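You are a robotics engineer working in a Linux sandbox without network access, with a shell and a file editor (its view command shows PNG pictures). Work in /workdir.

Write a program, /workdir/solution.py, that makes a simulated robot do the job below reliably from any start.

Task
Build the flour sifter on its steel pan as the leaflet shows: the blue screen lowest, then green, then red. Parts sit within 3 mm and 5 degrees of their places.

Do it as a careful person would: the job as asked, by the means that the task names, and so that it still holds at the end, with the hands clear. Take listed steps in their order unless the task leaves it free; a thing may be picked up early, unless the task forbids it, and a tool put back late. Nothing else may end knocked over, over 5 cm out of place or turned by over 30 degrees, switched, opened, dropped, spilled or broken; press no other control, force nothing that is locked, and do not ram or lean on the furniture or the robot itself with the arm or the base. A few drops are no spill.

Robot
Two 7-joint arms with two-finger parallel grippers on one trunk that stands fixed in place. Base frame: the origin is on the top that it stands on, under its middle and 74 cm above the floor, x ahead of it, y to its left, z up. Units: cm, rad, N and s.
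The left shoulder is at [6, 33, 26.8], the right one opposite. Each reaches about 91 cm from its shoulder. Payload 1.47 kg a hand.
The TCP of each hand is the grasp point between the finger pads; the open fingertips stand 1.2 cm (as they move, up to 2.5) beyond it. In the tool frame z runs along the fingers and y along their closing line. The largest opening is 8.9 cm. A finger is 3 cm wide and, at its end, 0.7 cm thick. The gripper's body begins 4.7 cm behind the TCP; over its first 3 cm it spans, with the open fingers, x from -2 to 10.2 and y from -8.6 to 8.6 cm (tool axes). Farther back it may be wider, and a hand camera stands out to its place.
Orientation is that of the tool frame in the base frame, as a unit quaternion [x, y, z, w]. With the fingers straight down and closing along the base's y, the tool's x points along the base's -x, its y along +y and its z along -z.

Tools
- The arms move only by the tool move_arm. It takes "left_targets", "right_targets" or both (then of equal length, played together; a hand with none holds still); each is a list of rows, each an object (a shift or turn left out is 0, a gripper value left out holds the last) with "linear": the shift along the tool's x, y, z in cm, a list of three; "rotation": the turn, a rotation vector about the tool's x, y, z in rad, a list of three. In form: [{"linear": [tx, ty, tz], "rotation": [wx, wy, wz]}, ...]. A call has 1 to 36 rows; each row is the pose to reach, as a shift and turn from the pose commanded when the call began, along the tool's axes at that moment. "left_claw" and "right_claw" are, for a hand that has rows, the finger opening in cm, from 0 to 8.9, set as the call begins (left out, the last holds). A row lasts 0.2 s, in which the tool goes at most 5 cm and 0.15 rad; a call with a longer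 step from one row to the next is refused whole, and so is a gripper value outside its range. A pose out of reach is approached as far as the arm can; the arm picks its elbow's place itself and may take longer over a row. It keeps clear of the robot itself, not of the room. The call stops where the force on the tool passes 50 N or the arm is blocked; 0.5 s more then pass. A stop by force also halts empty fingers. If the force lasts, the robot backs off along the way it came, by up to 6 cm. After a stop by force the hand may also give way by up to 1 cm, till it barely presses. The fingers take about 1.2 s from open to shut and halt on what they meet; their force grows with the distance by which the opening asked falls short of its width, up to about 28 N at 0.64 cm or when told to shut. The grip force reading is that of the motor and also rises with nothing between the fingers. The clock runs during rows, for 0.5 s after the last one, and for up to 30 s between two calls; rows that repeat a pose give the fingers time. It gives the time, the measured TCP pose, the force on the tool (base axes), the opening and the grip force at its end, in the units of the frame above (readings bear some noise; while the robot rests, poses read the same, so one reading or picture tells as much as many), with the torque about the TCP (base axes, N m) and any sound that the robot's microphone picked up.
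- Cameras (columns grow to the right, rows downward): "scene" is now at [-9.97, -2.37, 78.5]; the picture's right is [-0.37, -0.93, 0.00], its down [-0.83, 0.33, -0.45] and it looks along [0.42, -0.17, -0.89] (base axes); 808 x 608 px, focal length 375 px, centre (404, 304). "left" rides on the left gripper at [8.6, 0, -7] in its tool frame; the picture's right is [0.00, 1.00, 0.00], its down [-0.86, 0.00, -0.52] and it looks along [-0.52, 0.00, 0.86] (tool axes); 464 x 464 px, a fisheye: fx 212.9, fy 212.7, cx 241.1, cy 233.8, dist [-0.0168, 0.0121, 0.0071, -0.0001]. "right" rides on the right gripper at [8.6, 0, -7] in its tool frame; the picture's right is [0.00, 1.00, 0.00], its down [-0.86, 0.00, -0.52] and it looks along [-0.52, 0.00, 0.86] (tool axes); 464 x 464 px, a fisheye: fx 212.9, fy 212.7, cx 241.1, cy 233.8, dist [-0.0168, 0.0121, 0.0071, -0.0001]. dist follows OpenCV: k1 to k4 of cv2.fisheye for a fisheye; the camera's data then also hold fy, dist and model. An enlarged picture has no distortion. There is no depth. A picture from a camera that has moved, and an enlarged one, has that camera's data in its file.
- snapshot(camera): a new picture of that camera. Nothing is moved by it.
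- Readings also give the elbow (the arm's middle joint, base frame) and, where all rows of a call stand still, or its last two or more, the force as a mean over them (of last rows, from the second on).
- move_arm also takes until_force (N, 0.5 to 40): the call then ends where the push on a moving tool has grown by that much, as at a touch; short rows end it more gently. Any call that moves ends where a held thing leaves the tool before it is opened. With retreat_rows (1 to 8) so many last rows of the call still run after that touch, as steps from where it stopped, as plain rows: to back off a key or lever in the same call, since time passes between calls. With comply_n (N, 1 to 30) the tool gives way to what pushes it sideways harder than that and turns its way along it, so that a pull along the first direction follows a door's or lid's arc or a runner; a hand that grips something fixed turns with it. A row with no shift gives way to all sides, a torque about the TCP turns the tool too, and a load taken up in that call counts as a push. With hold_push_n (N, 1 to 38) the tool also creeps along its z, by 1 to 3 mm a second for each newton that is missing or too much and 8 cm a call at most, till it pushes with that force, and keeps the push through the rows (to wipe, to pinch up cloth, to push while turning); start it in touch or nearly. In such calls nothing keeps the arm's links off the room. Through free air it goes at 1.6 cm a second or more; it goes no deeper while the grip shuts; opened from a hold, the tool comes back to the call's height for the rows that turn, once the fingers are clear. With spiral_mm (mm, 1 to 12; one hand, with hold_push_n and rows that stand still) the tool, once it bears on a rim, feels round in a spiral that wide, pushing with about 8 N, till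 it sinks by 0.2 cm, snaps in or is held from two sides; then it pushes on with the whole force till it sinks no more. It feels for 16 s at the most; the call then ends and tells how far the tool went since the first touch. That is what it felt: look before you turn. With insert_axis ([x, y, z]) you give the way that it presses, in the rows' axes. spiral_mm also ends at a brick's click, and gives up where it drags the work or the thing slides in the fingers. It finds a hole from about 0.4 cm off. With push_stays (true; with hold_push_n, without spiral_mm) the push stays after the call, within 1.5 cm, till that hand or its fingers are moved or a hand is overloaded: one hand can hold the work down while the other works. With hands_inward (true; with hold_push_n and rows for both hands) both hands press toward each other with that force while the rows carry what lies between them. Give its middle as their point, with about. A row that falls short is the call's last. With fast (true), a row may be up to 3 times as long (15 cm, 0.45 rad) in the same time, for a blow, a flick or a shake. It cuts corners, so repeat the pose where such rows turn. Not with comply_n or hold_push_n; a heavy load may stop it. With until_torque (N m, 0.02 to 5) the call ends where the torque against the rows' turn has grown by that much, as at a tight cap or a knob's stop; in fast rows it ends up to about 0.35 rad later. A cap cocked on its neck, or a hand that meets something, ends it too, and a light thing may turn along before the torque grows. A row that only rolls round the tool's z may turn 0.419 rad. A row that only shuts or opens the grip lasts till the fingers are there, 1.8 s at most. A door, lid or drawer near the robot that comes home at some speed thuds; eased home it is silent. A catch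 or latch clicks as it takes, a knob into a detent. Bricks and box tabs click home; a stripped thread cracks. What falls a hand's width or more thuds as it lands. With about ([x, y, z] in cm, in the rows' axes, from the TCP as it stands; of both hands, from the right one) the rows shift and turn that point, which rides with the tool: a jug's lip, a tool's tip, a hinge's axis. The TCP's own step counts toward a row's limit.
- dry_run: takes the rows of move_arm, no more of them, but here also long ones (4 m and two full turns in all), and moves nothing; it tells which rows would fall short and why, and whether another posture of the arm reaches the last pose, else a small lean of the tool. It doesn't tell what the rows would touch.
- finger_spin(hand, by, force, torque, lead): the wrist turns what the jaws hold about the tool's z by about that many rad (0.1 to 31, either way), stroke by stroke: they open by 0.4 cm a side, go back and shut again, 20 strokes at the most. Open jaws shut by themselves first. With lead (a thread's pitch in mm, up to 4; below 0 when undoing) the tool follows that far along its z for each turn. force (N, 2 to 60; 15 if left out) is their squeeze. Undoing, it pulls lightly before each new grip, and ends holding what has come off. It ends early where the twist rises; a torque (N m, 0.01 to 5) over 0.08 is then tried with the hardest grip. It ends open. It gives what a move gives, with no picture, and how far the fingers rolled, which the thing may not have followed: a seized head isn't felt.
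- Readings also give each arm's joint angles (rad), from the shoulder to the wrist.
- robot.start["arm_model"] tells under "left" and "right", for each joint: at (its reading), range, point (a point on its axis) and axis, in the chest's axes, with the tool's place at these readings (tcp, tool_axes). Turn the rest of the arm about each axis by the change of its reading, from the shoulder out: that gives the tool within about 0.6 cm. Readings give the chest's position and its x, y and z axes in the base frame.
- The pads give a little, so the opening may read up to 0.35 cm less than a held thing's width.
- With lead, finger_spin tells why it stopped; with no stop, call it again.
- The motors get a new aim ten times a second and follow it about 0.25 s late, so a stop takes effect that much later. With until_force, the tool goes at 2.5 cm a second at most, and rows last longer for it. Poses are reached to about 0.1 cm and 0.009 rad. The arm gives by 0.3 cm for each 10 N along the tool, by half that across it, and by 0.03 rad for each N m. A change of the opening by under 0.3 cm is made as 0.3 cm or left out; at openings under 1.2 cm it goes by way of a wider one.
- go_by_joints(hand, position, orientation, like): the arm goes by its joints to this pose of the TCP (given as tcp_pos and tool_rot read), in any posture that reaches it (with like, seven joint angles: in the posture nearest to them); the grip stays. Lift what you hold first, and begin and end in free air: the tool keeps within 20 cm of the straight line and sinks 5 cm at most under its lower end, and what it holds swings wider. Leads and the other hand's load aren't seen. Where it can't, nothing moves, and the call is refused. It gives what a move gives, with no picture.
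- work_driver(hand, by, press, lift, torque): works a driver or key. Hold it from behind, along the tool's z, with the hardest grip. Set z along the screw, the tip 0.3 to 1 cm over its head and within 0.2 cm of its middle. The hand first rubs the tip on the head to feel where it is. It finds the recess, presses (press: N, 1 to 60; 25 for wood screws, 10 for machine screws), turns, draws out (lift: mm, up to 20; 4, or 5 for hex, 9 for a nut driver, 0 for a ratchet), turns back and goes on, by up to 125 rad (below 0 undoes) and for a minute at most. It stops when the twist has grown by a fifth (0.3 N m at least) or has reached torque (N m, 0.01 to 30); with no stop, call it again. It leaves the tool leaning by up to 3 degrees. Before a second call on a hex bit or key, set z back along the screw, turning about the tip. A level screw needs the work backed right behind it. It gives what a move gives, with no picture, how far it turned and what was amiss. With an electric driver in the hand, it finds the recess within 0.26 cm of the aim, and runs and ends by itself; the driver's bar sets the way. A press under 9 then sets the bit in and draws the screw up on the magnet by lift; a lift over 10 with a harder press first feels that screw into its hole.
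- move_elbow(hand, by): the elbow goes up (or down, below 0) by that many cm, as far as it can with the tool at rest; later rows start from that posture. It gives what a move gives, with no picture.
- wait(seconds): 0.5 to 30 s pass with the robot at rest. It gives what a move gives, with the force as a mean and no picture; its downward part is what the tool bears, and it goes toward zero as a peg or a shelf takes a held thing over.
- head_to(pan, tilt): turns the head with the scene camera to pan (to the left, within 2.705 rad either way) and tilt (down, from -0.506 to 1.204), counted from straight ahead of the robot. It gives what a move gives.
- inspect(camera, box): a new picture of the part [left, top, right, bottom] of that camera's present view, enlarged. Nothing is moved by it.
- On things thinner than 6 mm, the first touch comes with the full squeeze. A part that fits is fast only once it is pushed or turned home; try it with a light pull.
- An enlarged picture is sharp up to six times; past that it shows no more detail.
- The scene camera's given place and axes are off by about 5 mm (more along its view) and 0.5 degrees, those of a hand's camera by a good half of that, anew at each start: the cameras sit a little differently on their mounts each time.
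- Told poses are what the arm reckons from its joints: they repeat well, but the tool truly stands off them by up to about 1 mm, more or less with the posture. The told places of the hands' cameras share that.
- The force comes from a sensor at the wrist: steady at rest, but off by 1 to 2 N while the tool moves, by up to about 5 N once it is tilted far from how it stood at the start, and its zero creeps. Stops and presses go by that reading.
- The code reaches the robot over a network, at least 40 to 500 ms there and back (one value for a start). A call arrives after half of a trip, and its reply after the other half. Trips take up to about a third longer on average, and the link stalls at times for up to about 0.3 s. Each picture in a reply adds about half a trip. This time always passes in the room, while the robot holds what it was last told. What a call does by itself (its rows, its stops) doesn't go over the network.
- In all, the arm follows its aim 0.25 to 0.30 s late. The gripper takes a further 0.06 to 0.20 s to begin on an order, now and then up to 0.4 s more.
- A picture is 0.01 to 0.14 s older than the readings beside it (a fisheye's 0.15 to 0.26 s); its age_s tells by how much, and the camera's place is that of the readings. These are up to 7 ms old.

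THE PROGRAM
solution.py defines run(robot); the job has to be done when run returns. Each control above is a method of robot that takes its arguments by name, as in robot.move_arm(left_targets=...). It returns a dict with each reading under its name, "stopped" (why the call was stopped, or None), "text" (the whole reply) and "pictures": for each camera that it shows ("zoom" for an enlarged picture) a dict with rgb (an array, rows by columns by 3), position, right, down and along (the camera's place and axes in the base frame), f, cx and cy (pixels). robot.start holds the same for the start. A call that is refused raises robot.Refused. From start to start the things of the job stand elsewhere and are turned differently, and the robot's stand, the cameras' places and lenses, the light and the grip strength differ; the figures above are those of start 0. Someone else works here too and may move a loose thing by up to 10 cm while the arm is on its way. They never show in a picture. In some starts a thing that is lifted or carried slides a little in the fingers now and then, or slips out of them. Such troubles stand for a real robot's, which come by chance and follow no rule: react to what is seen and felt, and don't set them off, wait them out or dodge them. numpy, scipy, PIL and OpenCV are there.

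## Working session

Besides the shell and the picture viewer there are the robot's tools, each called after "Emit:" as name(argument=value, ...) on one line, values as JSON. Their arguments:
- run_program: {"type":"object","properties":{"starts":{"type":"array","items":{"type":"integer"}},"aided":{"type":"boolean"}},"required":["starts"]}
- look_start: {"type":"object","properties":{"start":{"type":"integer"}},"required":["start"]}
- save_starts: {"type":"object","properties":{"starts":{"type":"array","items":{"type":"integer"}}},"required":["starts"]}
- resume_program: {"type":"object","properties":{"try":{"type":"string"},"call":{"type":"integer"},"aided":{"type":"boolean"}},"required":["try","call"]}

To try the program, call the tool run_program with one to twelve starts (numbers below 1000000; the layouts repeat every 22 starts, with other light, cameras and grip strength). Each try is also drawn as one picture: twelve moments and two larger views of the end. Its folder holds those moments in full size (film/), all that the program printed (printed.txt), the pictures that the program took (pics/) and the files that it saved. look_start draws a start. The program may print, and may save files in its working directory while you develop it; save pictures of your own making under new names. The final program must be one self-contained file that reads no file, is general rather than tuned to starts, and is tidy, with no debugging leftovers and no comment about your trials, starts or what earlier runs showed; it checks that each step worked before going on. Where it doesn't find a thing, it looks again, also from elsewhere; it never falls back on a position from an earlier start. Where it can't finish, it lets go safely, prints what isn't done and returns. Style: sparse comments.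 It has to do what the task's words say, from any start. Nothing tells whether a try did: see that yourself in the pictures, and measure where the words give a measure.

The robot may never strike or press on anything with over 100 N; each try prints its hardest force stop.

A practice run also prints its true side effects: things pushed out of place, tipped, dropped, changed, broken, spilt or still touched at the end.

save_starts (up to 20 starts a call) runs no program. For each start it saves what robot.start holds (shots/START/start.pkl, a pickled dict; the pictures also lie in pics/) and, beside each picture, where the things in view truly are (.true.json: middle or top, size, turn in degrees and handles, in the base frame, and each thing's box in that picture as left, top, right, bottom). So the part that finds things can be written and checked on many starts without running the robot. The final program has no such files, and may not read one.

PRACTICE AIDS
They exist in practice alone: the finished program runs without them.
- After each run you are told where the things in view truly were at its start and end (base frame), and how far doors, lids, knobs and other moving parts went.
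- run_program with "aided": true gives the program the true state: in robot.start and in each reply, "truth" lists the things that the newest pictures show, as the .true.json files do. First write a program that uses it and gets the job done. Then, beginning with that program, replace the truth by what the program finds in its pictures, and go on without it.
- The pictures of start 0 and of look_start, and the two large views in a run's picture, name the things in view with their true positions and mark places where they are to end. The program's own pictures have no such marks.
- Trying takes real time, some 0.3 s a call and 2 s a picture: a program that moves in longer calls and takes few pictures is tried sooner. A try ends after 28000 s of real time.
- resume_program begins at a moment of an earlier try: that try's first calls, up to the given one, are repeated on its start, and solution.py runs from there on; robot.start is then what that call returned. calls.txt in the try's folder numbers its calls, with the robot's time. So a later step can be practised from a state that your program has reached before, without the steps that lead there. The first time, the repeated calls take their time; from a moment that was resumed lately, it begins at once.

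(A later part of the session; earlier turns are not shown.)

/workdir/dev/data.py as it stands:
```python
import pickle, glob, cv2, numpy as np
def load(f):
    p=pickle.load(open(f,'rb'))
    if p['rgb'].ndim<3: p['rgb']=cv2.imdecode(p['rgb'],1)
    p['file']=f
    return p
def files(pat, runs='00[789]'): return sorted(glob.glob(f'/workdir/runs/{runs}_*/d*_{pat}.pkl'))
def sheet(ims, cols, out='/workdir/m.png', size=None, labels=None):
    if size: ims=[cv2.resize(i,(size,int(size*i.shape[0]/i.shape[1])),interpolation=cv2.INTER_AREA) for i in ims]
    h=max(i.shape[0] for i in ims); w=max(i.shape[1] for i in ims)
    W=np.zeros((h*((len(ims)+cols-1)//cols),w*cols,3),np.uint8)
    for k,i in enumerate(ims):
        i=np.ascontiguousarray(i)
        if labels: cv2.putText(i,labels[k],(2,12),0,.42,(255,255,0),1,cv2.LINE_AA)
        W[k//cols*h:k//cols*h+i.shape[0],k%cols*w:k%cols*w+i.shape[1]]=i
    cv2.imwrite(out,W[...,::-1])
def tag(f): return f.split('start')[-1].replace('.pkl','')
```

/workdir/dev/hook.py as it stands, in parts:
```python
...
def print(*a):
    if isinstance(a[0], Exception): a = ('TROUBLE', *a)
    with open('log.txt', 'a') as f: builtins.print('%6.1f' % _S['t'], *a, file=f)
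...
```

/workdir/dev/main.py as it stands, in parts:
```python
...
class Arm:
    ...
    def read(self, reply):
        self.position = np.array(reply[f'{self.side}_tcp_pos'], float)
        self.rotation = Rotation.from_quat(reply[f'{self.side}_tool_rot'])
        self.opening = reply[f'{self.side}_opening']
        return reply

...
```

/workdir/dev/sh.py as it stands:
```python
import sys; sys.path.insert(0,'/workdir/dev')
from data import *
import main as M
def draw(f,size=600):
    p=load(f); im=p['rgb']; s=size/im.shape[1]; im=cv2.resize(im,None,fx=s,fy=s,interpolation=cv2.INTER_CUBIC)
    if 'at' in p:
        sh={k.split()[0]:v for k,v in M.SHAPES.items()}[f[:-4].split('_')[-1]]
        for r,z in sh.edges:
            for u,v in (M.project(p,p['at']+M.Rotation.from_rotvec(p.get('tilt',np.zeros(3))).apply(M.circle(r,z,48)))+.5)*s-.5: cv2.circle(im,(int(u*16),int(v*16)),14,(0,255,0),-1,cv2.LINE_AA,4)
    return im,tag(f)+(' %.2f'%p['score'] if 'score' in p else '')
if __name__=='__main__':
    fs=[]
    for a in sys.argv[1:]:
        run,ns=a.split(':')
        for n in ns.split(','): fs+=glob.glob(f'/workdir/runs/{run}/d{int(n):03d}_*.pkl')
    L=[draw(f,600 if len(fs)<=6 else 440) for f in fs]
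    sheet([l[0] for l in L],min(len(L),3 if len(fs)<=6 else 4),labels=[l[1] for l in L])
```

View /workdir/m.png

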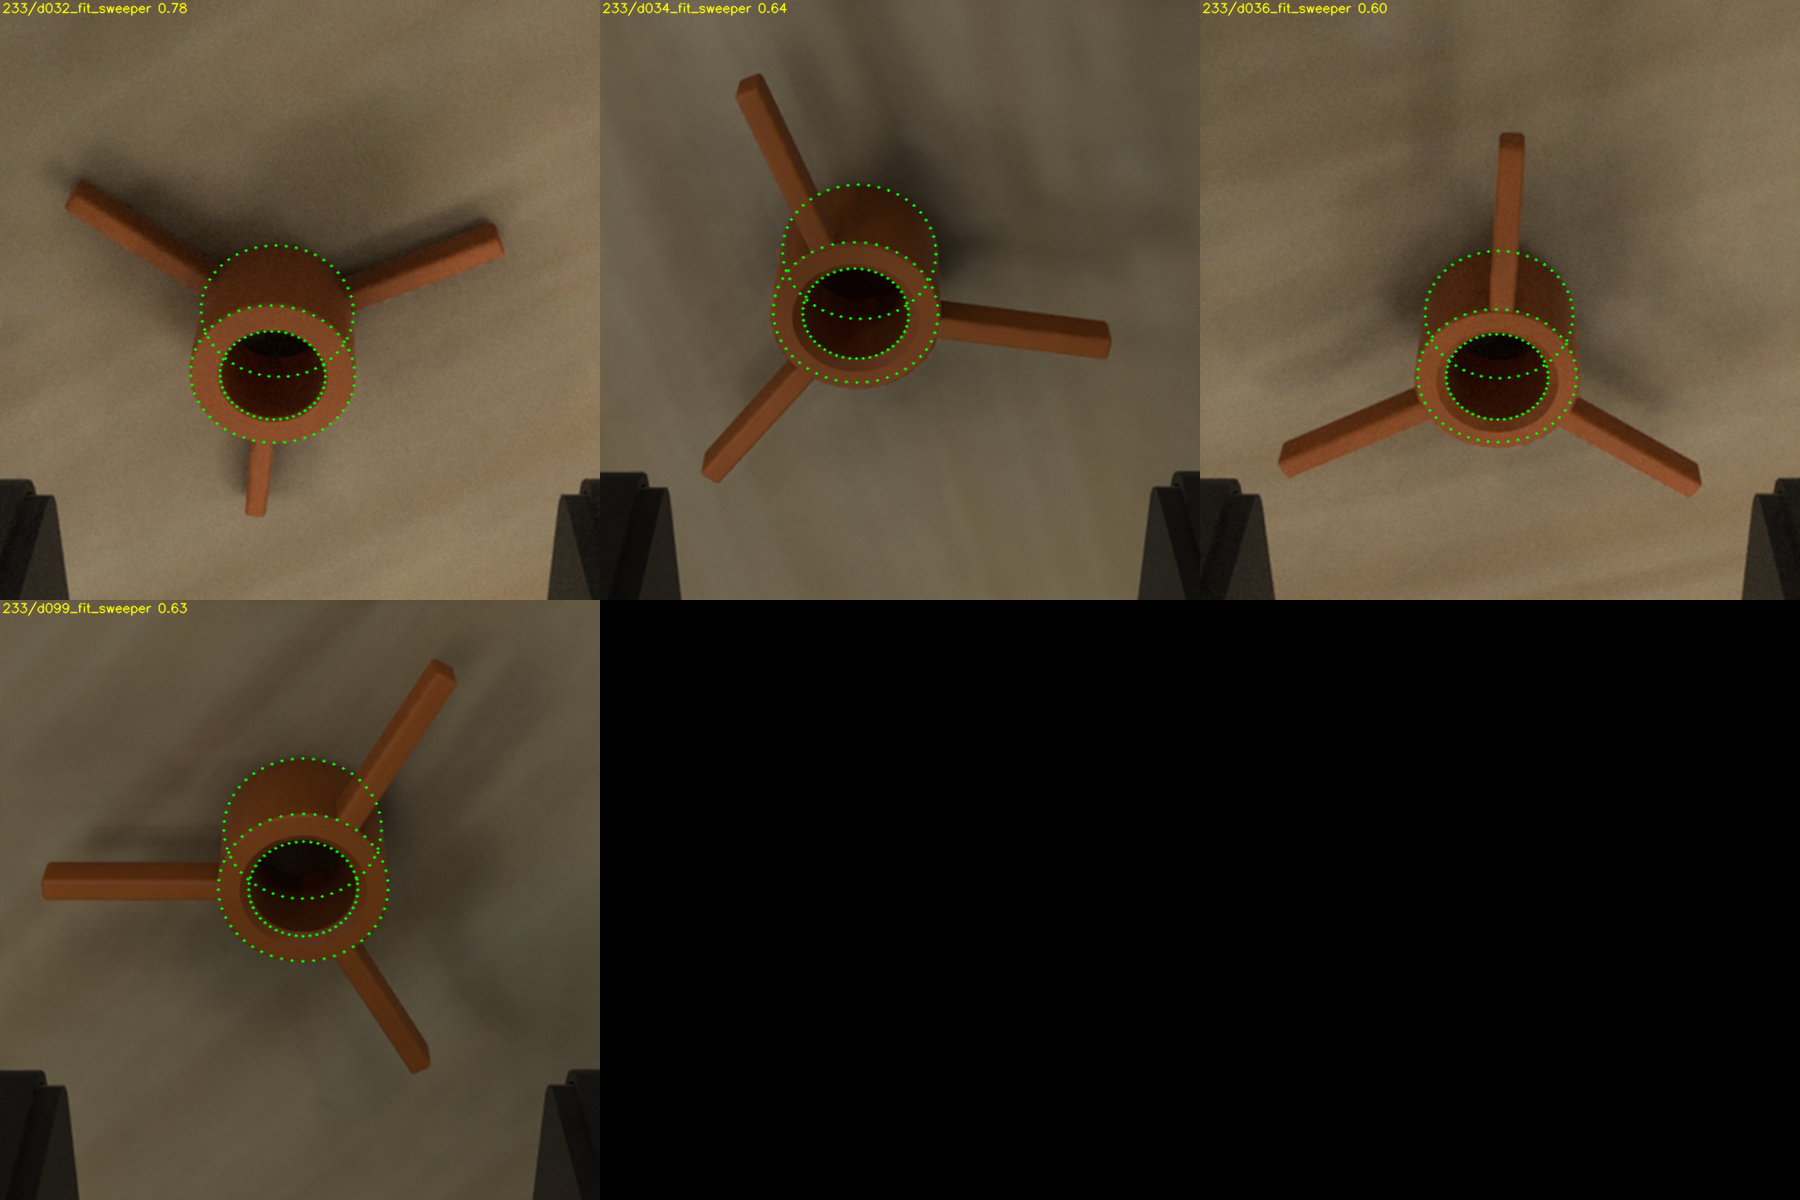

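```bash
cd /workdir; awk '$2>385 && $2<402' runs/031_start230/calls.txt; python3 dev/sh.py 031_start230:43,45,46
cat > solution.py <<'EOF'
import numpy as np
def run(robot):
    def show(tag, r):
        print(tag, r['left_tcp_pos'], 'F', r['left_wrist_force'], 'M', r['left_moment'], 'o', r['left_opening'], (r.get('stopped') or '')[:20])
    def truth():
        t = robot.snapshot(camera='left').get('truth') or []
        print('    ', [(x['name'][-5:], x['centre'], x.get('tilt')) for x in t if ('pan' in x['name'] or 'frame' in x['name']) and abs(x['centre'][0] - 26) < 4])
    show('start', robot.start); truth()
    r = robot.start; z0 = r['left_tcp_pos'][2] - 2.2
    for f in (4, 9):
        d = r['left_tcp_pos'][2] - z0
        n = int(d / 0.35) + 1
        r = robot.move_arm(left_targets=[dict(linear=[0, 0, d * (i + 1) / n]) for i in range(n)], until_force=f)
        show(f, r); truth()
    show('open', robot.move_arm(left_targets=[dict(linear=[0, 0, 0])], left_claw=1.55)); truth()
EOF
```

```text
216 386.2 s move_arm
217 390.2 s move_arm
218 390.4 s inspect
219 390.8 s inspect
220 392.8 s move_arm
221 394.7 s move_arm
222 396.1 s move_arm
223 396.3 s inspect
224 398.3 s move_arm
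225 398.6 s inspect
226 399.7 s move_arm
```

View /workdir/m.png

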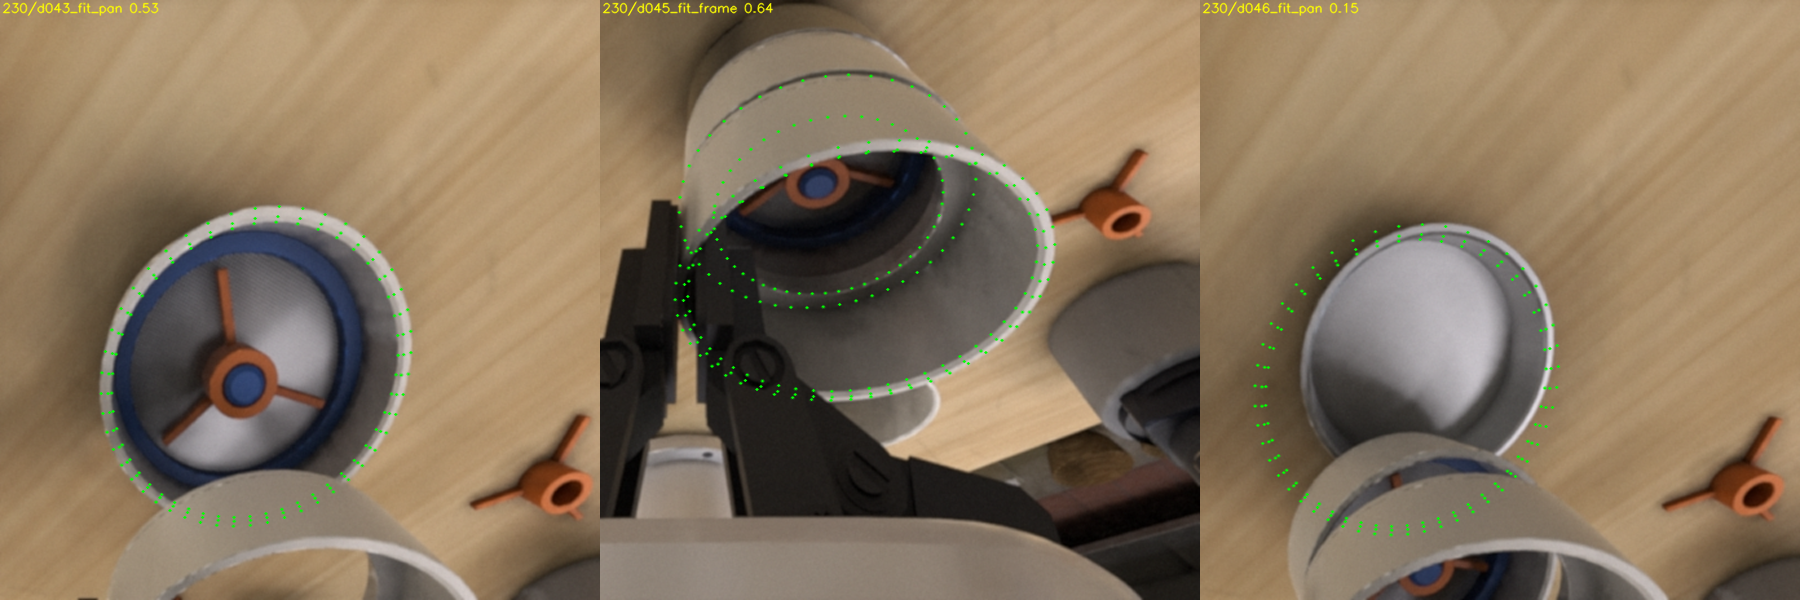

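Emit:
resume_program(try="031_start230", call=220, aided=true)

```text
start 230: the program ran to its end; ended at 399 s after 7 calls; force stops 0; side effects: none; picture: runs/032_start230/film.png
truly, at the start (base frame, cm): sifter pan middle [26.6, 6.0, 1.8], turned -48.0 degrees; sieve frame middle [5.8, 16.5, 2.0], turned -24.0 degrees; fine screen middle [27.5, -13.3, 1.1], turned -63.0 degrees; sweeper middle [18.9, 18.5, 0.8], turned 26.0 degrees; sieve frame middle [12.8, -11.7, 2.0], turned -2.0 degrees; medium screen middle [40.8, 13.6, 1.1], turned -147.0 degrees; sweeper middle [37.9, -19.6, 0.8], turned -179.0 degrees; sieve frame middle [39.3, 30.0, 2.0], turned 94.0 degrees; coarse screen middle [29.1, -27.2, 1.1], turned 174.0 degrees; sweeper middle [13.6, -1.7, 0.8], turned -167.0 degrees; sifter lid middle [43.5, -5.0, 1.5], turned -90.0 degrees; flour sifter leaflet middle [58.4, 2.0, 13.3], turned -90.0 degrees
truly, at the end (base frame, cm): sifter pan middle [26.6, 5.6, 1.8], turned -48.0 degrees; sieve frame middle [10.6, 14.3, 2.0], turned -31.0 degrees; fine screen middle [26.6, 5.7, 5.0], turned -70.0 degrees; sweeper middle [18.9, 18.5, 0.8], turned 26.0 degrees; sieve frame middle [26.6, 5.8, 8.2], turned 29.0 degrees; medium screen middle [40.8, 13.6, 1.1], turned -147.0 degrees; sweeper middle [26.0, 5.3, 5.1], turned -151.0 degrees; sieve frame middle [26.6, 5.7, 4.9], turned 11.0 degrees; coarse screen middle [29.1, -27.2, 1.1], turned 174.0 degrees; sweeper middle [10.3, -2.2, 0.8], turned -170.0 degrees; sifter lid middle [43.5, -5.0, 1.5], turned -90.0 degrees; flour sifter leaflet middle [58.4, 2.0, 13.3], turned -90.0 degrees; spindle middle [36.5, 42.8, 8.1], turned -90.0 degrees; spindle holder middle [36.5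, 42.8, 1.5], turned -90.0 degrees; bush middle [20.5, 46.5, 0.9], turned -90.0 degrees; ring burr middle [26.8, 49.0, 1.2], turned -90.0 degrees
start [29.44, 8.82, 12.15] F [-0.2, 0.2, -0.4] M [-0.03, -0.03, -0.01] o 0.56 
     [('r pan', [26.6, 5.6, 1.8], 0), ('frame', [26.6, 5.9, 9.7], 0), ('frame', [26.6, 5.7, 4.9], 0)]
4 [29.47, 8.77, 10.88] F [0.1, 0.5, 0.3] M [-0.05, 0.0, -0.02] o 0.56 stopped in row 6 (le
     [('r pan', [26.6, 5.6, 1.8], 0), ('frame', [26.6, 5.8, 8.5], 0), ('frame', [26.6, 5.7, 4.9], 0)]
9 [29.48, 8.75, 10.86] F [0.1, 0.7, 0.0] M [-0.04, -0.01, -0.03] o 0.56 stopped in row 3 (le
     [('r pan', [26.6, 5.6, 1.8], 0), ('frame', [26.6, 5.8, 8.5], 0), ('frame', [26.6, 5.7, 4.9], 0)]
open [29.48, 8.77, 10.86] F [0.1, 0.3, 0.1] M [-0.04, 0.01, -0.02] o 1.6 
     [('r pan', [26.6, 5.6, 1.8], 0), ('frame', [26.6, 5.8, 8.2], 0), ('frame', [26.6, 5.7, 4.9], 0)]
```

```bash
cd /workdir; cat > solution.py <<'EOF'
import numpy as np
from scipy.spatial.transform import Rotation
def run(robot):
    S = dict(r=robot.start); R = Rotation.from_quat(robot.start['left_tool_rot'])
    def pos(): return np.array(S['r']['left_tcp_pos'])
    def go(p, step=4, rep=2, **k):
        d = R.inv().apply(p - pos()); n = int(np.linalg.norm(d) / step) + 1
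        turn = (Rotation.from_quat(S['r']['left_tool_rot']).inv() * R).as_rotvec().tolist()
        rows = [dict(linear=(d * (i + 1) / n).tolist(), rotation=turn) for i in range(n)]
        S['r'] = robot.move_arm(left_targets=rows + rows[-1:] * rep, **k)
    def grip(o): S['r'] = robot.move_arm(left_targets=[dict(linear=[0, 0, 0])], left_claw=o)
    def truth():
        t = robot.inspect(camera='left', box=[100, 100, 400, 400]).get('truth') or []
        return sorted([(x['centre'][2], x.get('tilt'), *x['centre'][:2]) for x in t if ('frame' in x['name']) and abs(x['centre'][0] - 26) < 4])
    go(pos() - [0, 0, 2.2], .35, 0, until_force=4); grip(1.55); go(pos() - [0, 0, .3]); grip(0)
    home = pos(); print(home, truth())
    for r in (0.12, 0.17, 0.22, 0.28):
        for a in np.radians([0, 60, 120, 180, 240, 300]) + r * 5:
            off = np.array([r * np.cos(a), r * np.sin(a), 0])
            go(home + [0, 0, 1.6]); go(home + off + [0, 0, 1.6]); t0 = truth()
            go(home + off - [0, 0, .6], .35, 0, until_force=4); h = pos()[2] - home[2]
            grip(1.55); t = truth()
            print(r, int(np.degrees(a)), 'high %.2f' % h, t, '' if abs(t0[0][0] - 4.9) < .15 else ('LIFTED', t0))
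            if t[-1][0] > 8.35:
                grip(0); go(pos() + [0, 0, 1.]); go(home + [0, 0, 1.6]); go(home - [0, 0, .6], .35, 0, until_force=4); grip(1.55)
                print('   redo', truth())
            go(home); grip(0)
EOF
```

```text
(no output)
```

Emit:
resume_program(try="031_start230", call=220, aided=true)

```text
start 230: the program ran to its end; ended at 660 s after 215 calls; force stops 0; side effects: sifter frame1 is still touched; picture: runs/033_start230/film.png
truly, at the start (base frame, cm): sifter pan middle [26.6, 6.0, 1.8], turned -48.0 degrees; sieve frame middle [5.8, 16.5, 2.0], turned -24.0 degrees; fine screen middle [27.5, -13.3, 1.1], turned -63.0 degrees; sweeper middle [18.9, 18.5, 0.8], turned 26.0 degrees; sieve frame middle [12.8, -11.7, 2.0], turned -2.0 degrees; medium screen middle [40.8, 13.6, 1.1], turned -147.0 degrees; sweeper middle [37.9, -19.6, 0.8], turned -179.0 degrees; sieve frame middle [39.3, 30.0, 2.0], turned 94.0 degrees; coarse screen middle [29.1, -27.2, 1.1], turned 174.0 degrees; sweeper middle [13.6, -1.7, 0.8], turned -167.0 degrees; sifter lid middle [43.5, -5.0, 1.5], turned -90.0 degrees; flour sifter leaflet middle [58.4, 2.0, 13.3], turned -90.0 degrees
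truly, at the end (base frame, cm): sifter pan middle [26.5, 5.8, 1.8], turned -48.0 degrees; sieve frame middle [10.6, 14.3, 2.0], turned -31.0 degrees; fine screen middle [26.6, 5.8, 5.0], turned -83.0 degrees; sweeper middle [18.9, 18.5, 0.8], turned 26.0 degrees; sieve frame middle [26.5, 5.9, 8.2], turned 6.0 degrees; medium screen middle [40.8, 13.6, 1.1], turned -147.0 degrees; sweeper middle [26.0, 5.6, 5.1], turned -163.0 degrees; sieve frame middle [26.5, 5.8, 4.9], turned 0.0 degrees; coarse screen middle [29.1, -27.2, 1.1], turned 174.0 degrees; sweeper middle [10.3, -2.2, 0.8], turned -170.0 degrees; sifter lid middle [43.5, -5.0, 1.5], turned -90.0 degrees; flour sifter leaflet middle [58.4, 2.0, 13.3], turned -90.0 degrees; spindle middle [36.5, 42.8, 8.1], turned -90.0 degrees; spindle holder middle [36.5, 42.8, 1.5], turned -90.0 degrees; bush middle [20.5, 46.5, 0.9], turned -90.0 degrees; ring burr middle [26.8, 49.0, 1.2], turned -90.0 degrees
[29.43  8.76 10.7 ] [(4.9, 0, 26.5, 5.7), (8.3, 1, 26.5, 5.8)]
0.12 34 high 0.01 [(4.9, 0, 26.6, 5.7), (8.2, 0, 26.7, 5.8)] 
0.12 94 high 0.00 [(4.9, 0, 26.6, 5.7), (8.2, 0, 26.6, 5.8)] 
0.12 154 high -0.03 [(4.9, 0, 26.5, 5.7), (8.2, 0, 26.5, 5.8)] 
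0.12 214 high -0.04 [(4.9, 0, 26.5, 5.7), (8.2, 0, 26.4, 5.7)] 
0.12 274 high 0.75 [(5.2, 6, 26.5, 5.8), (8.5, 6, 26.6, 5.6)] ('LIFTED', [(6.2, 4, 26.5, 5.8), (9.9, 0, 26.5, 5.7)])
   redo [(5.2, 6, 26.5, 5.8), (8.5, 6, 26.6, 5.5)]
0.12 334 high -0.33 [(4.9, 0, 26.6, 5.8), (8.2, 0, 26.6, 5.9)] 
0.17 48 high -0.03 [(4.9, 0, 26.6, 5.8), (8.2, 0, 26.6, 5.9)] 
0.17 108 high -0.05 [(4.9, 0, 26.5, 5.8), (8.2, 0, 26.5, 5.9)] 
0.17 168 high 0.81 [(4.9, 0, 26.5, 5.8), (8.5, 7, 26.5, 5.9)] ('LIFTED', [(5.5, 13, 26.2, 6.4), (9.7, 0, 26.3, 6.0)])
   redo [(4.9, 0, 26.5, 5.8), (8.2, 0, 26.5, 5.9)]
0.17 228 high -0.01 [(4.9, 0, 26.5, 5.8), (8.2, 0, 26.5, 5.7)] 
0.17 288 high -0.01 [(4.9, 0, 26.5, 5.7), (8.2, 0, 26.6, 5.7)] 
0.17 348 high -0.04 [(4.9, 0, 26.6, 5.7), (8.2, 0, 26.7, 5.7)] 
0.22 63 high 0.04 [(4.9, 0, 26.6, 5.8), (8.2, 0, 26.6, 5.9)] 
0.22 123 high 0.04 [(4.9, 0, 26.5, 5.8), (8.2, 0, 26.5, 5.9)] 
0.22 183 high 0.01 [(4.9, 0, 26.4, 5.8), (8.2, 0, 26.4, 5.8)] 
0.22 243 high -0.02 [(4.9, 0, 26.5, 5.7), (8.2, 0, 26.5, 5.6)] 
0.22 303 high -0.03 [(4.9, 0, 26.6, 5.7), (8.2, 0, 26.7, 5.6)] 
0.22 363 high -0.03 [(4.9, 0, 26.6, 5.8), (8.2, 0, 26.7, 5.8)] 
0.28 80 high 0.04 [(4.9, 0, 26.6, 5.9), (8.2, 0, 26.6, 5.9)] 
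0.28 140 high 0.60 [(4.9, 0, 26.6, 5.8), (8.5, 7, 26.5, 6.0)] 
   redo [(4.9, 0, 26.5, 5.8), (8.2, 0, 26.5, 5.8)]
0.28 200 high 0.00 [(4.9, 0, 26.5, 5.7), (8.2, 0, 26.4, 5.7)] 
0.28 260 high 0.01 [(4.9, 0, 26.5, 5.7), (8.2, 0, 26.5, 5.6)] 
0.28 320 high 0.43 [(4.9, 0, 26.6, 5.8), (8.2, 0, 26.6, 5.8)] 
0.28 380 high 0.02 [(4.9, 0, 26.6, 5.8), (8.2, 0, 26.6, 5.8)]
```

```bash
cd /workdir; cat runs/033*/printed.txt
```

```text
[29.43  8.76 10.7 ] [(4.9, 0, 26.5, 5.7), (8.3, 1, 26.5, 5.8)]
0.12 34 high 0.01 [(4.9, 0, 26.6, 5.7), (8.2, 0, 26.7, 5.8)] 
0.12 94 high 0.00 [(4.9, 0, 26.6, 5.7), (8.2, 0, 26.6, 5.8)] 
0.12 154 high -0.03 [(4.9, 0, 26.5, 5.7), (8.2, 0, 26.5, 5.8)] 
0.12 214 high -0.04 [(4.9, 0, 26.5, 5.7), (8.2, 0, 26.4, 5.7)] 
0.12 274 high 0.75 [(5.2, 6, 26.5, 5.8), (8.5, 6, 26.6, 5.6)] ('LIFTED', [(6.2, 4, 26.5, 5.8), (9.9, 0, 26.5, 5.7)])
   redo [(5.2, 6, 26.5, 5.8), (8.5, 6, 26.6, 5.5)]
0.12 334 high -0.33 [(4.9, 0, 26.6, 5.8), (8.2, 0, 26.6, 5.9)] 
0.17 48 high -0.03 [(4.9, 0, 26.6, 5.8), (8.2, 0, 26.6, 5.9)] 
0.17 108 high -0.05 [(4.9, 0, 26.5, 5.8), (8.2, 0, 26.5, 5.9)] 
0.17 168 high 0.81 [(4.9, 0, 26.5, 5.8), (8.5, 7, 26.5, 5.9)] ('LIFTED', [(5.5, 13, 26.2, 6.4), (9.7, 0, 26.3, 6.0)])
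   redo [(4.9, 0, 26.5, 5.8), (8.2, 0, 26.5, 5.9)]
0.17 228 high -0.01 [(4.9, 0, 26.5, 5.8), (8.2, 0, 26.5, 5.7)] 
0.17 288 high -0.01 [(4.9, 0, 26.5, 5.7), (8.2, 0, 26.6, 5.7)] 
0.17 348 high -0.04 [(4.9, 0, 26.6, 5.7), (8.2, 0, 26.7, 5.7)] 
0.22 63 high 0.04 [(4.9, 0, 26.6, 5.8), (8.2, 0, 26.6, 5.9)] 
0.22 123 high 0.04 [(4.9, 0, 26.5, 5.8), (8.2, 0, 26.5, 5.9)] 
0.22 183 high 0.01 [(4.9, 0, 26.4, 5.8), (8.2, 0, 26.4, 5.8)] 
0.22 243 high -0.02 [(4.9, 0, 26.5, 5.7), (8.2, 0, 26.5, 5.6)] 
0.22 303 high -0.03 [(4.9, 0, 26.6, 5.7), (8.2, 0, 26.7, 5.6)] 
0.22 363 high -0.03 [(4.9, 0, 26.6, 5.8), (8.2, 0, 26.7, 5.8)] 
0.28 80 high 0.04 [(4.9, 0, 26.6, 5.9), (8.2, 0, 26.6, 5.9)] 
0.28 140 high 0.60 [(4.9, 0, 26.6, 5.8), (8.5, 7, 26.5, 6.0)] 
   redo [(4.9, 0, 26.5, 5.8), (8.2, 0, 26.5, 5.8)]
0.28 200 high 0.00 [(4.9, 0, 26.5, 5.7), (8.2, 0, 26.4, 5.7)] 
0.28 260 high 0.01 [(4.9, 0, 26.5, 5.7), (8.2, 0, 26.5, 5.6)] 
0.28 320 high 0.43 [(4.9, 0, 26.6, 5.8), (8.2, 0, 26.6, 5.8)] 
0.28 380 high 0.02 [(4.9, 0, 26.6, 5.8), (8.2, 0, 26.6, 5.8)] 
```

```bash
cd /workdir; cat > solution.py <<'EOF'
import numpy as np
from scipy.spatial.transform import Rotation
def run(robot):
    S = dict(r=robot.start); R = Rotation.from_quat(robot.start['left_tool_rot'])
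    def pos(): return np.array(S['r']['left_tcp_pos'])
    def go(p, step=4, rep=2, **k):
        d = R.inv().apply(p - pos()); n = int(np.linalg.norm(d) / step) + 1
        turn = (Rotation.from_quat(S['r']['left_tool_rot']).inv() * R).as_rotvec().tolist()
        rows = [dict(linear=(d * (i + 1) / n).tolist(), rotation=turn) for i in range(n)]
        S['r'] = robot.move_arm(left_targets=rows + rows[-1:] * rep, **k)
    def grip(o): S['r'] = robot.move_arm(left_targets=[dict(linear=[0, 0, 0])], left_claw=o)
    def truth():
        t = robot.inspect(camera='left', box=[100, 100, 400, 400]).get('truth') or []
        return sorted([(x['centre'][2], x.get('tilt'), *x['centre'][:2]) for x in t if ('frame' in x['name']) and abs(x['centre'][0] - 26) < 4])
    go(pos() - [0, 0, 2.2], .35, 0, until_force=4); print(pos(), truth()); grip(1.55); print(truth())
    home = np.array([22.56, -2.07, 7.43]); go(home); grip(0)
    for r in (0.15, 0.2, 0.25, 0.3, 0.33):
        for a in np.radians(np.arange(0, 360, 45)) + r * 5:
            off = np.array([r * np.cos(a), r * np.sin(a), 0])
            go(home + [0, 0, 1.6]); go(home + off + [0, 0, 1.6])
            go(home + off - [0, 0, .6], .35, 0, until_force=4); h = pos()[2] - home[2]
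            grip(1.55); t = truth() if h > .1 else [(4.9,)]
            if h > .1: print(r, int(np.degrees(a)), 'high %.2f' % h, t)
            if t[-1][0] > 5.05:
                grip(0); go(pos() + [0, 0, 1.]); go(home + [0, 0, 1.6]); go(home - [0, 0, .6], .35, 0, until_force=4); grip(1.55)
            go(home); grip(0)
EOF
```

```text
(no output)
```

Emit:
resume_program(try="026_start200", call=39, aided=true)

```text
start 200: the program ran to its end; ended at 635 s after 356 calls; force stops 0; side effects: sifter frame1 is still touched; picture: runs/034_start200/film.png
truly, at the start (base frame, cm): sifter pan middle [26.6, -2.1, 1.8], turned 50.0 degrees; sieve frame middle [15.4, 19.2, 2.0], turned -176.0 degrees; fine screen middle [37.2, -36.9, 1.1], turned 127.0 degrees; sweeper middle [12.7, 6.6, 0.8], turned -179.0 degrees; sieve frame middle [10.9, -8.8, 2.0], turned -5.0 degrees; medium screen middle [40.4, 2.1, 1.1], turned -137.0 degrees; sweeper middle [6.0, -20.7, 0.8], turned -167.0 degrees; sieve frame middle [34.1, 16.5, 2.0], turned -124.0 degrees; coarse screen middle [23.5, -35.5, 1.1], turned -49.0 degrees; sweeper middle [21.8, -20.8, 0.8], turned -15.0 degrees; sifter lid middle [35.7, -16.6, 1.5], turned -78.0 degrees; flour sifter leaflet middle [58.4, -8.0, 13.3], turned -90.0 degrees; spindle middle [36.5, 32.8, 8.1], turned -90.0 degrees
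truly, at the end (base frame, cm): sifter pan middle [26.7, -2.0, 1.8], turned 44.0 degrees; sieve frame middle [15.4, 19.2, 2.0], turned -176.0 degrees; fine screen middle [37.2, -36.9, 1.1], turned 127.0 degrees; sweeper middle [12.7, 6.6, 0.8], turned -179.0 degrees; sieve frame middle [26.7, -2.1, 5.2], turned -25.0 degrees; medium screen middle [40.4, 2.1, 1.1], turned -137.0 degrees; sweeper middle [6.0, -20.7, 0.8], turned -167.0 degrees; sieve frame middle [34.1, 16.5, 2.0], turned -124.0 degrees; coarse screen middle [23.5, -35.5, 1.1], turned -49.0 degrees; sweeper middle [21.8, -20.8, 0.8], turned -15.0 degrees; sifter lid middle [35.7, -16.6, 1.5], turned -78.0 degrees; flour sifter leaflet middle [58.4, -8.0, 13.3], turned -90.0 degrees; spindle holder middle [36.5, 32.8, 1.5], turned -90.0 degrees; bush middle [20.5, 36.5, 0.9], turned -90.0 degrees; ring burr middle [26.8, 39.0, 1.2], turned -90.0 degrees
[22.5  -2.13  7.78] [(5.3, 1, 26.6, -2.1)]
[(4.9, 0, 26.6, -2.1)]
0.15 42 high 0.27 [(4.9, 0, 26.7, -2.0)]
0.15 222 high 0.51 [(4.9, 0, 26.6, -2.1)]
0.15 267 high 0.45 [(4.9, 0, 26.6, -2.1)]
0.15 312 high 0.55 [(5.2, 4, 26.7, -2.1)]
0.15 357 high 0.44 [(4.9, 0, 26.7, -2.0)]
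0.2 57 high 0.52 [(5.2, 6, 26.7, -1.9)]
0.2 147 high 0.44 [(4.9, 0, 26.6, -2.0)]
0.2 192 high 0.48 [(4.9, 0, 26.6, -2.0)]
0.2 237 high 0.54 [(4.9, 0, 26.6, -2.1)]
0.2 282 high 0.47 [(5.2, 4, 26.6, -2.2)]
0.2 327 high 0.15 [(4.9, 0, 26.7, -2.2)]
0.2 372 high 0.55 [(4.9, 0, 26.7, -2.0)]
0.25 71 high 0.49 [(5.2, 4, 26.7, -1.8)]
0.25 161 high 0.49 [(4.9, 0, 26.6, -2.0)]
0.25 206 high 0.54 [(5.2, 4, 26.6, -2.0)]
0.25 251 high 0.54 [(4.9, 0, 26.6, -2.0)]
0.25 296 high 0.67 [(5.2, 7, 26.7, -2.2)]
0.25 341 high 0.21 [(5.2, 8, 26.8, -2.2)]
0.25 386 high 0.18 [(4.9, 0, 26.7, -2.0)]
0.3 130 high 0.44 [(4.9, 0, 26.5, -1.9)]
0.3 175 high 0.59 [(5.2, 6, 26.5, -2.0)]
0.3 220 high 0.60 [(5.2, 4, 26.6, -2.0)]
0.3 265 high 0.63 [(5.2, 8, 26.7, -2.2)]
0.3 310 high 0.26 [(5.2, 12, 26.7, -2.2)]
0.3 355 high 0.52 [(5.2, 10, 26.7, -2.1)]
0.33 139 high 0.48 [(4.9, 0, 26.5, -1.8)]
0.33 184 high 0.68 [(5.2, 6, 26.5, -1.9)]
0.33 229 high 0.74 [(5.2, 7, 26.5, -2.1)]
0.33 319 high 0.25 [(5.2, 14, 26.8, -2.2)]
0.33 364 high 0.14 [(5.2, 9, 26.8, -2.1)]
```

```bash
cd /workdir; python3 - <<'EOF'
s=open('solution.py').read()
i=s.index("    for r in (0.15")
s=s[:i]+'''    for mode in 'CD':
      for r in (0.15, 0.2):
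        for a in np.radians(np.arange(0, 360, 30)) + r * 5:
            off = np.array([r * np.cos(a), r * np.sin(a), 0])
            go(home + [0, 0, 1.6]); go(home + off + [0, 0, 1.6])
            go(home + off - [0, 0, .6], .35, 0, until_force=4); h = h2 = pos()[2] - home[2]
            if h > .14:
                if mode == 'C': go(home + off - [0, 0, .6], .35, 0, until_force=9)
                else: go(pos() - [0, 0, h + .3], .15, 0, until_force=9, comply_n=1.5)
                h2 = pos()[2] - home[2]
            grip(1.55); t = truth() if h > .14 else [(4.9,)]
            if h > .14: print(mode, r, int(np.degrees(a)), 'high %.2f %.2f' % (h, h2), t)
            if t[-1][0] > 5.05:
                grip(0); go(pos() + [0, 0, 1.]); go(home + [0, 0, 1.6]); go(home - [0, 0, .6], .35, 0, until_force=4); grip(1.55)
            go(home); grip(0)
'''
open('solution.py','w').write(s)
EOF
```

```text
(no output)
```

Emit:
resume_program(try="026_start200", call=39, aided=true)

```text
start 200: the program ran to its end; ended at 708 s after 395 calls; force stops 0; side effects: sifter frame1 is still touched; picture: runs/035_start200/film.png
truly, at the start (base frame, cm): sifter pan middle [26.6, -2.1, 1.8], turned 50.0 degrees; sieve frame middle [15.4, 19.2, 2.0], turned -176.0 degrees; fine screen middle [37.2, -36.9, 1.1], turned 127.0 degrees; sweeper middle [12.7, 6.6, 0.8], turned -179.0 degrees; sieve frame middle [10.9, -8.8, 2.0], turned -5.0 degrees; medium screen middle [40.4, 2.1, 1.1], turned -137.0 degrees; sweeper middle [6.0, -20.7, 0.8], turned -167.0 degrees; sieve frame middle [34.1, 16.5, 2.0], turned -124.0 degrees; coarse screen middle [23.5, -35.5, 1.1], turned -49.0 degrees; sweeper middle [21.8, -20.8, 0.8], turned -15.0 degrees; sifter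 lid middle [35.7, -16.6, 1.5], turned -78.0 degrees; flour sifter leaflet middle [58.4, -8.0, 13.3], turned -90.0 degrees; spindle middle [36.5, 32.8, 8.1], turned -90.0 degrees
truly, at the end (base frame, cm): sifter pan middle [26.6, -2.1, 1.8], turned 62.0 degrees; sieve frame middle [15.4, 19.2, 2.0], turned -176.0 degrees; fine screen middle [37.2, -36.9, 1.1], turned 127.0 degrees; sweeper middle [12.7, 6.6, 0.8], turned -179.0 degrees; sieve frame middle [26.7, -2.0, 4.9], turned 10.0 degrees; medium screen middle [40.4, 2.1, 1.1], turned -137.0 degrees; sweeper middle [6.0, -20.7, 0.8], turned -167.0 degrees; sieve frame middle [34.1, 16.5, 2.0], turned -124.0 degrees; coarse screen middle [23.5, -35.5, 1.1], turned -49.0 degrees; sweeper middle [21.8, -20.8, 0.8], turned -15.0 degrees; sifter lid middle [35.7, -16.6, 1.5], turned -78.0 degrees; flour sifter leaflet middle [58.4, -8.0, 13.3], turned -90.0 degrees; spindle holder middle [36.5, 32.8, 1.5], turned -90.0 degrees; bush middle [20.5, 36.5, 0.9], turned -90.0 degrees; ring burr middle [26.8, 39.0, 1.2], turned -90.0 degrees
[22.5  -2.13  7.78] [(5.3, 1, 26.6, -2.1)]
[(4.9, 0, 26.6, -2.1)]
C 0.15 42 high 0.44 0.28 [(4.9, 0, 26.7, -2.0)]
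C 0.15 192 high 0.47 -0.03 [(4.9, 0, 26.5, -2.1)]
C 0.15 222 high 0.45 -0.05 [(4.9, 0, 26.6, -2.2)]
C 0.15 282 high 0.46 0.00 [(4.9, 0, 26.7, -2.2)]
C 0.15 312 high 0.43 0.34 [(4.9, 0, 26.6, -2.2)]
C 0.15 342 high 0.58 0.40 [(5.2, 6, 26.7, -2.0)]
C 0.15 372 high 0.21 0.05 [(5.2, 6, 26.7, -2.0)]
C 0.2 57 high 0.33 0.05 [(4.9, 0, 26.7, -2.0)]
C 0.2 147 high 0.55 -0.04 [(4.9, 0, 26.5, -2.0)]
C 0.2 177 high 0.49 0.06 [(4.9, 0, 26.5, -2.1)]
C 0.2 207 high 0.38 -0.07 [(4.9, 0, 26.5, -2.2)]
C 0.2 237 high 0.43 -0.08 [(4.9, 0, 26.6, -2.2)]
C 0.2 267 high 0.52 -0.01 [(4.9, 0, 26.7, -2.2)]
C 0.2 297 high 0.52 0.41 [(5.2, 6, 26.7, -2.2)]
C 0.2 327 high 0.58 0.36 [(5.2, 4, 26.7, -2.1)]
C 0.2 357 high 0.48 0.34 [(4.9, 0, 26.7, -2.1)]
C 0.2 387 high 0.66 0.35 [(4.9, 0, 26.6, -2.0)]
D 0.15 42 high 0.45 -0.04 [(4.9, 0, 26.8, -2.0)]
D 0.15 222 high 0.50 -0.05 [(4.9, 0, 26.5, -2.1)]
D 0.15 252 high 0.21 0.13 [(4.9, 0, 26.6, -2.0)]
D 0.15 282 high 0.58 0.34 [(5.2, 4, 26.6, -2.1)]
D 0.15 312 high 0.50 0.21 [(4.9, 0, 26.7, -2.1)]
D 0.15 342 high 0.50 0.32 [(4.9, 0, 26.6, -2.1)]
D 0.15 372 high 0.55 0.12 [(4.9, 0, 26.6, -2.1)]
D 0.2 57 high 0.36 -0.02 [(4.9, 0, 26.8, -1.9)]
D 0.2 117 high 0.47 0.05 [(4.9, 0, 26.6, -1.9)]
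D 0.2 207 high 0.48 -0.05 [(4.9, 0, 26.6, -2.1)]
D 0.2 237 high 0.56 0.01 [(4.9, 0, 26.5, -2.1)]
D 0.2 267 high 0.54 0.21 [(4.9, 0, 26.6, -2.2)]
D 0.2 297 high 0.59 0.40 [(5.2, 4, 26.6, -2.2)]
D 0.2 327 high 0.48 0.29 [(4.9, 0, 26.7, -2.2)]
D 0.2 357 high 0.65 0.19 [(5.2, 4, 26.7, -2.1)]
D 0.2 387 high 0.61 0.16 [(4.9, 0, 26.7, -2.1)]
```

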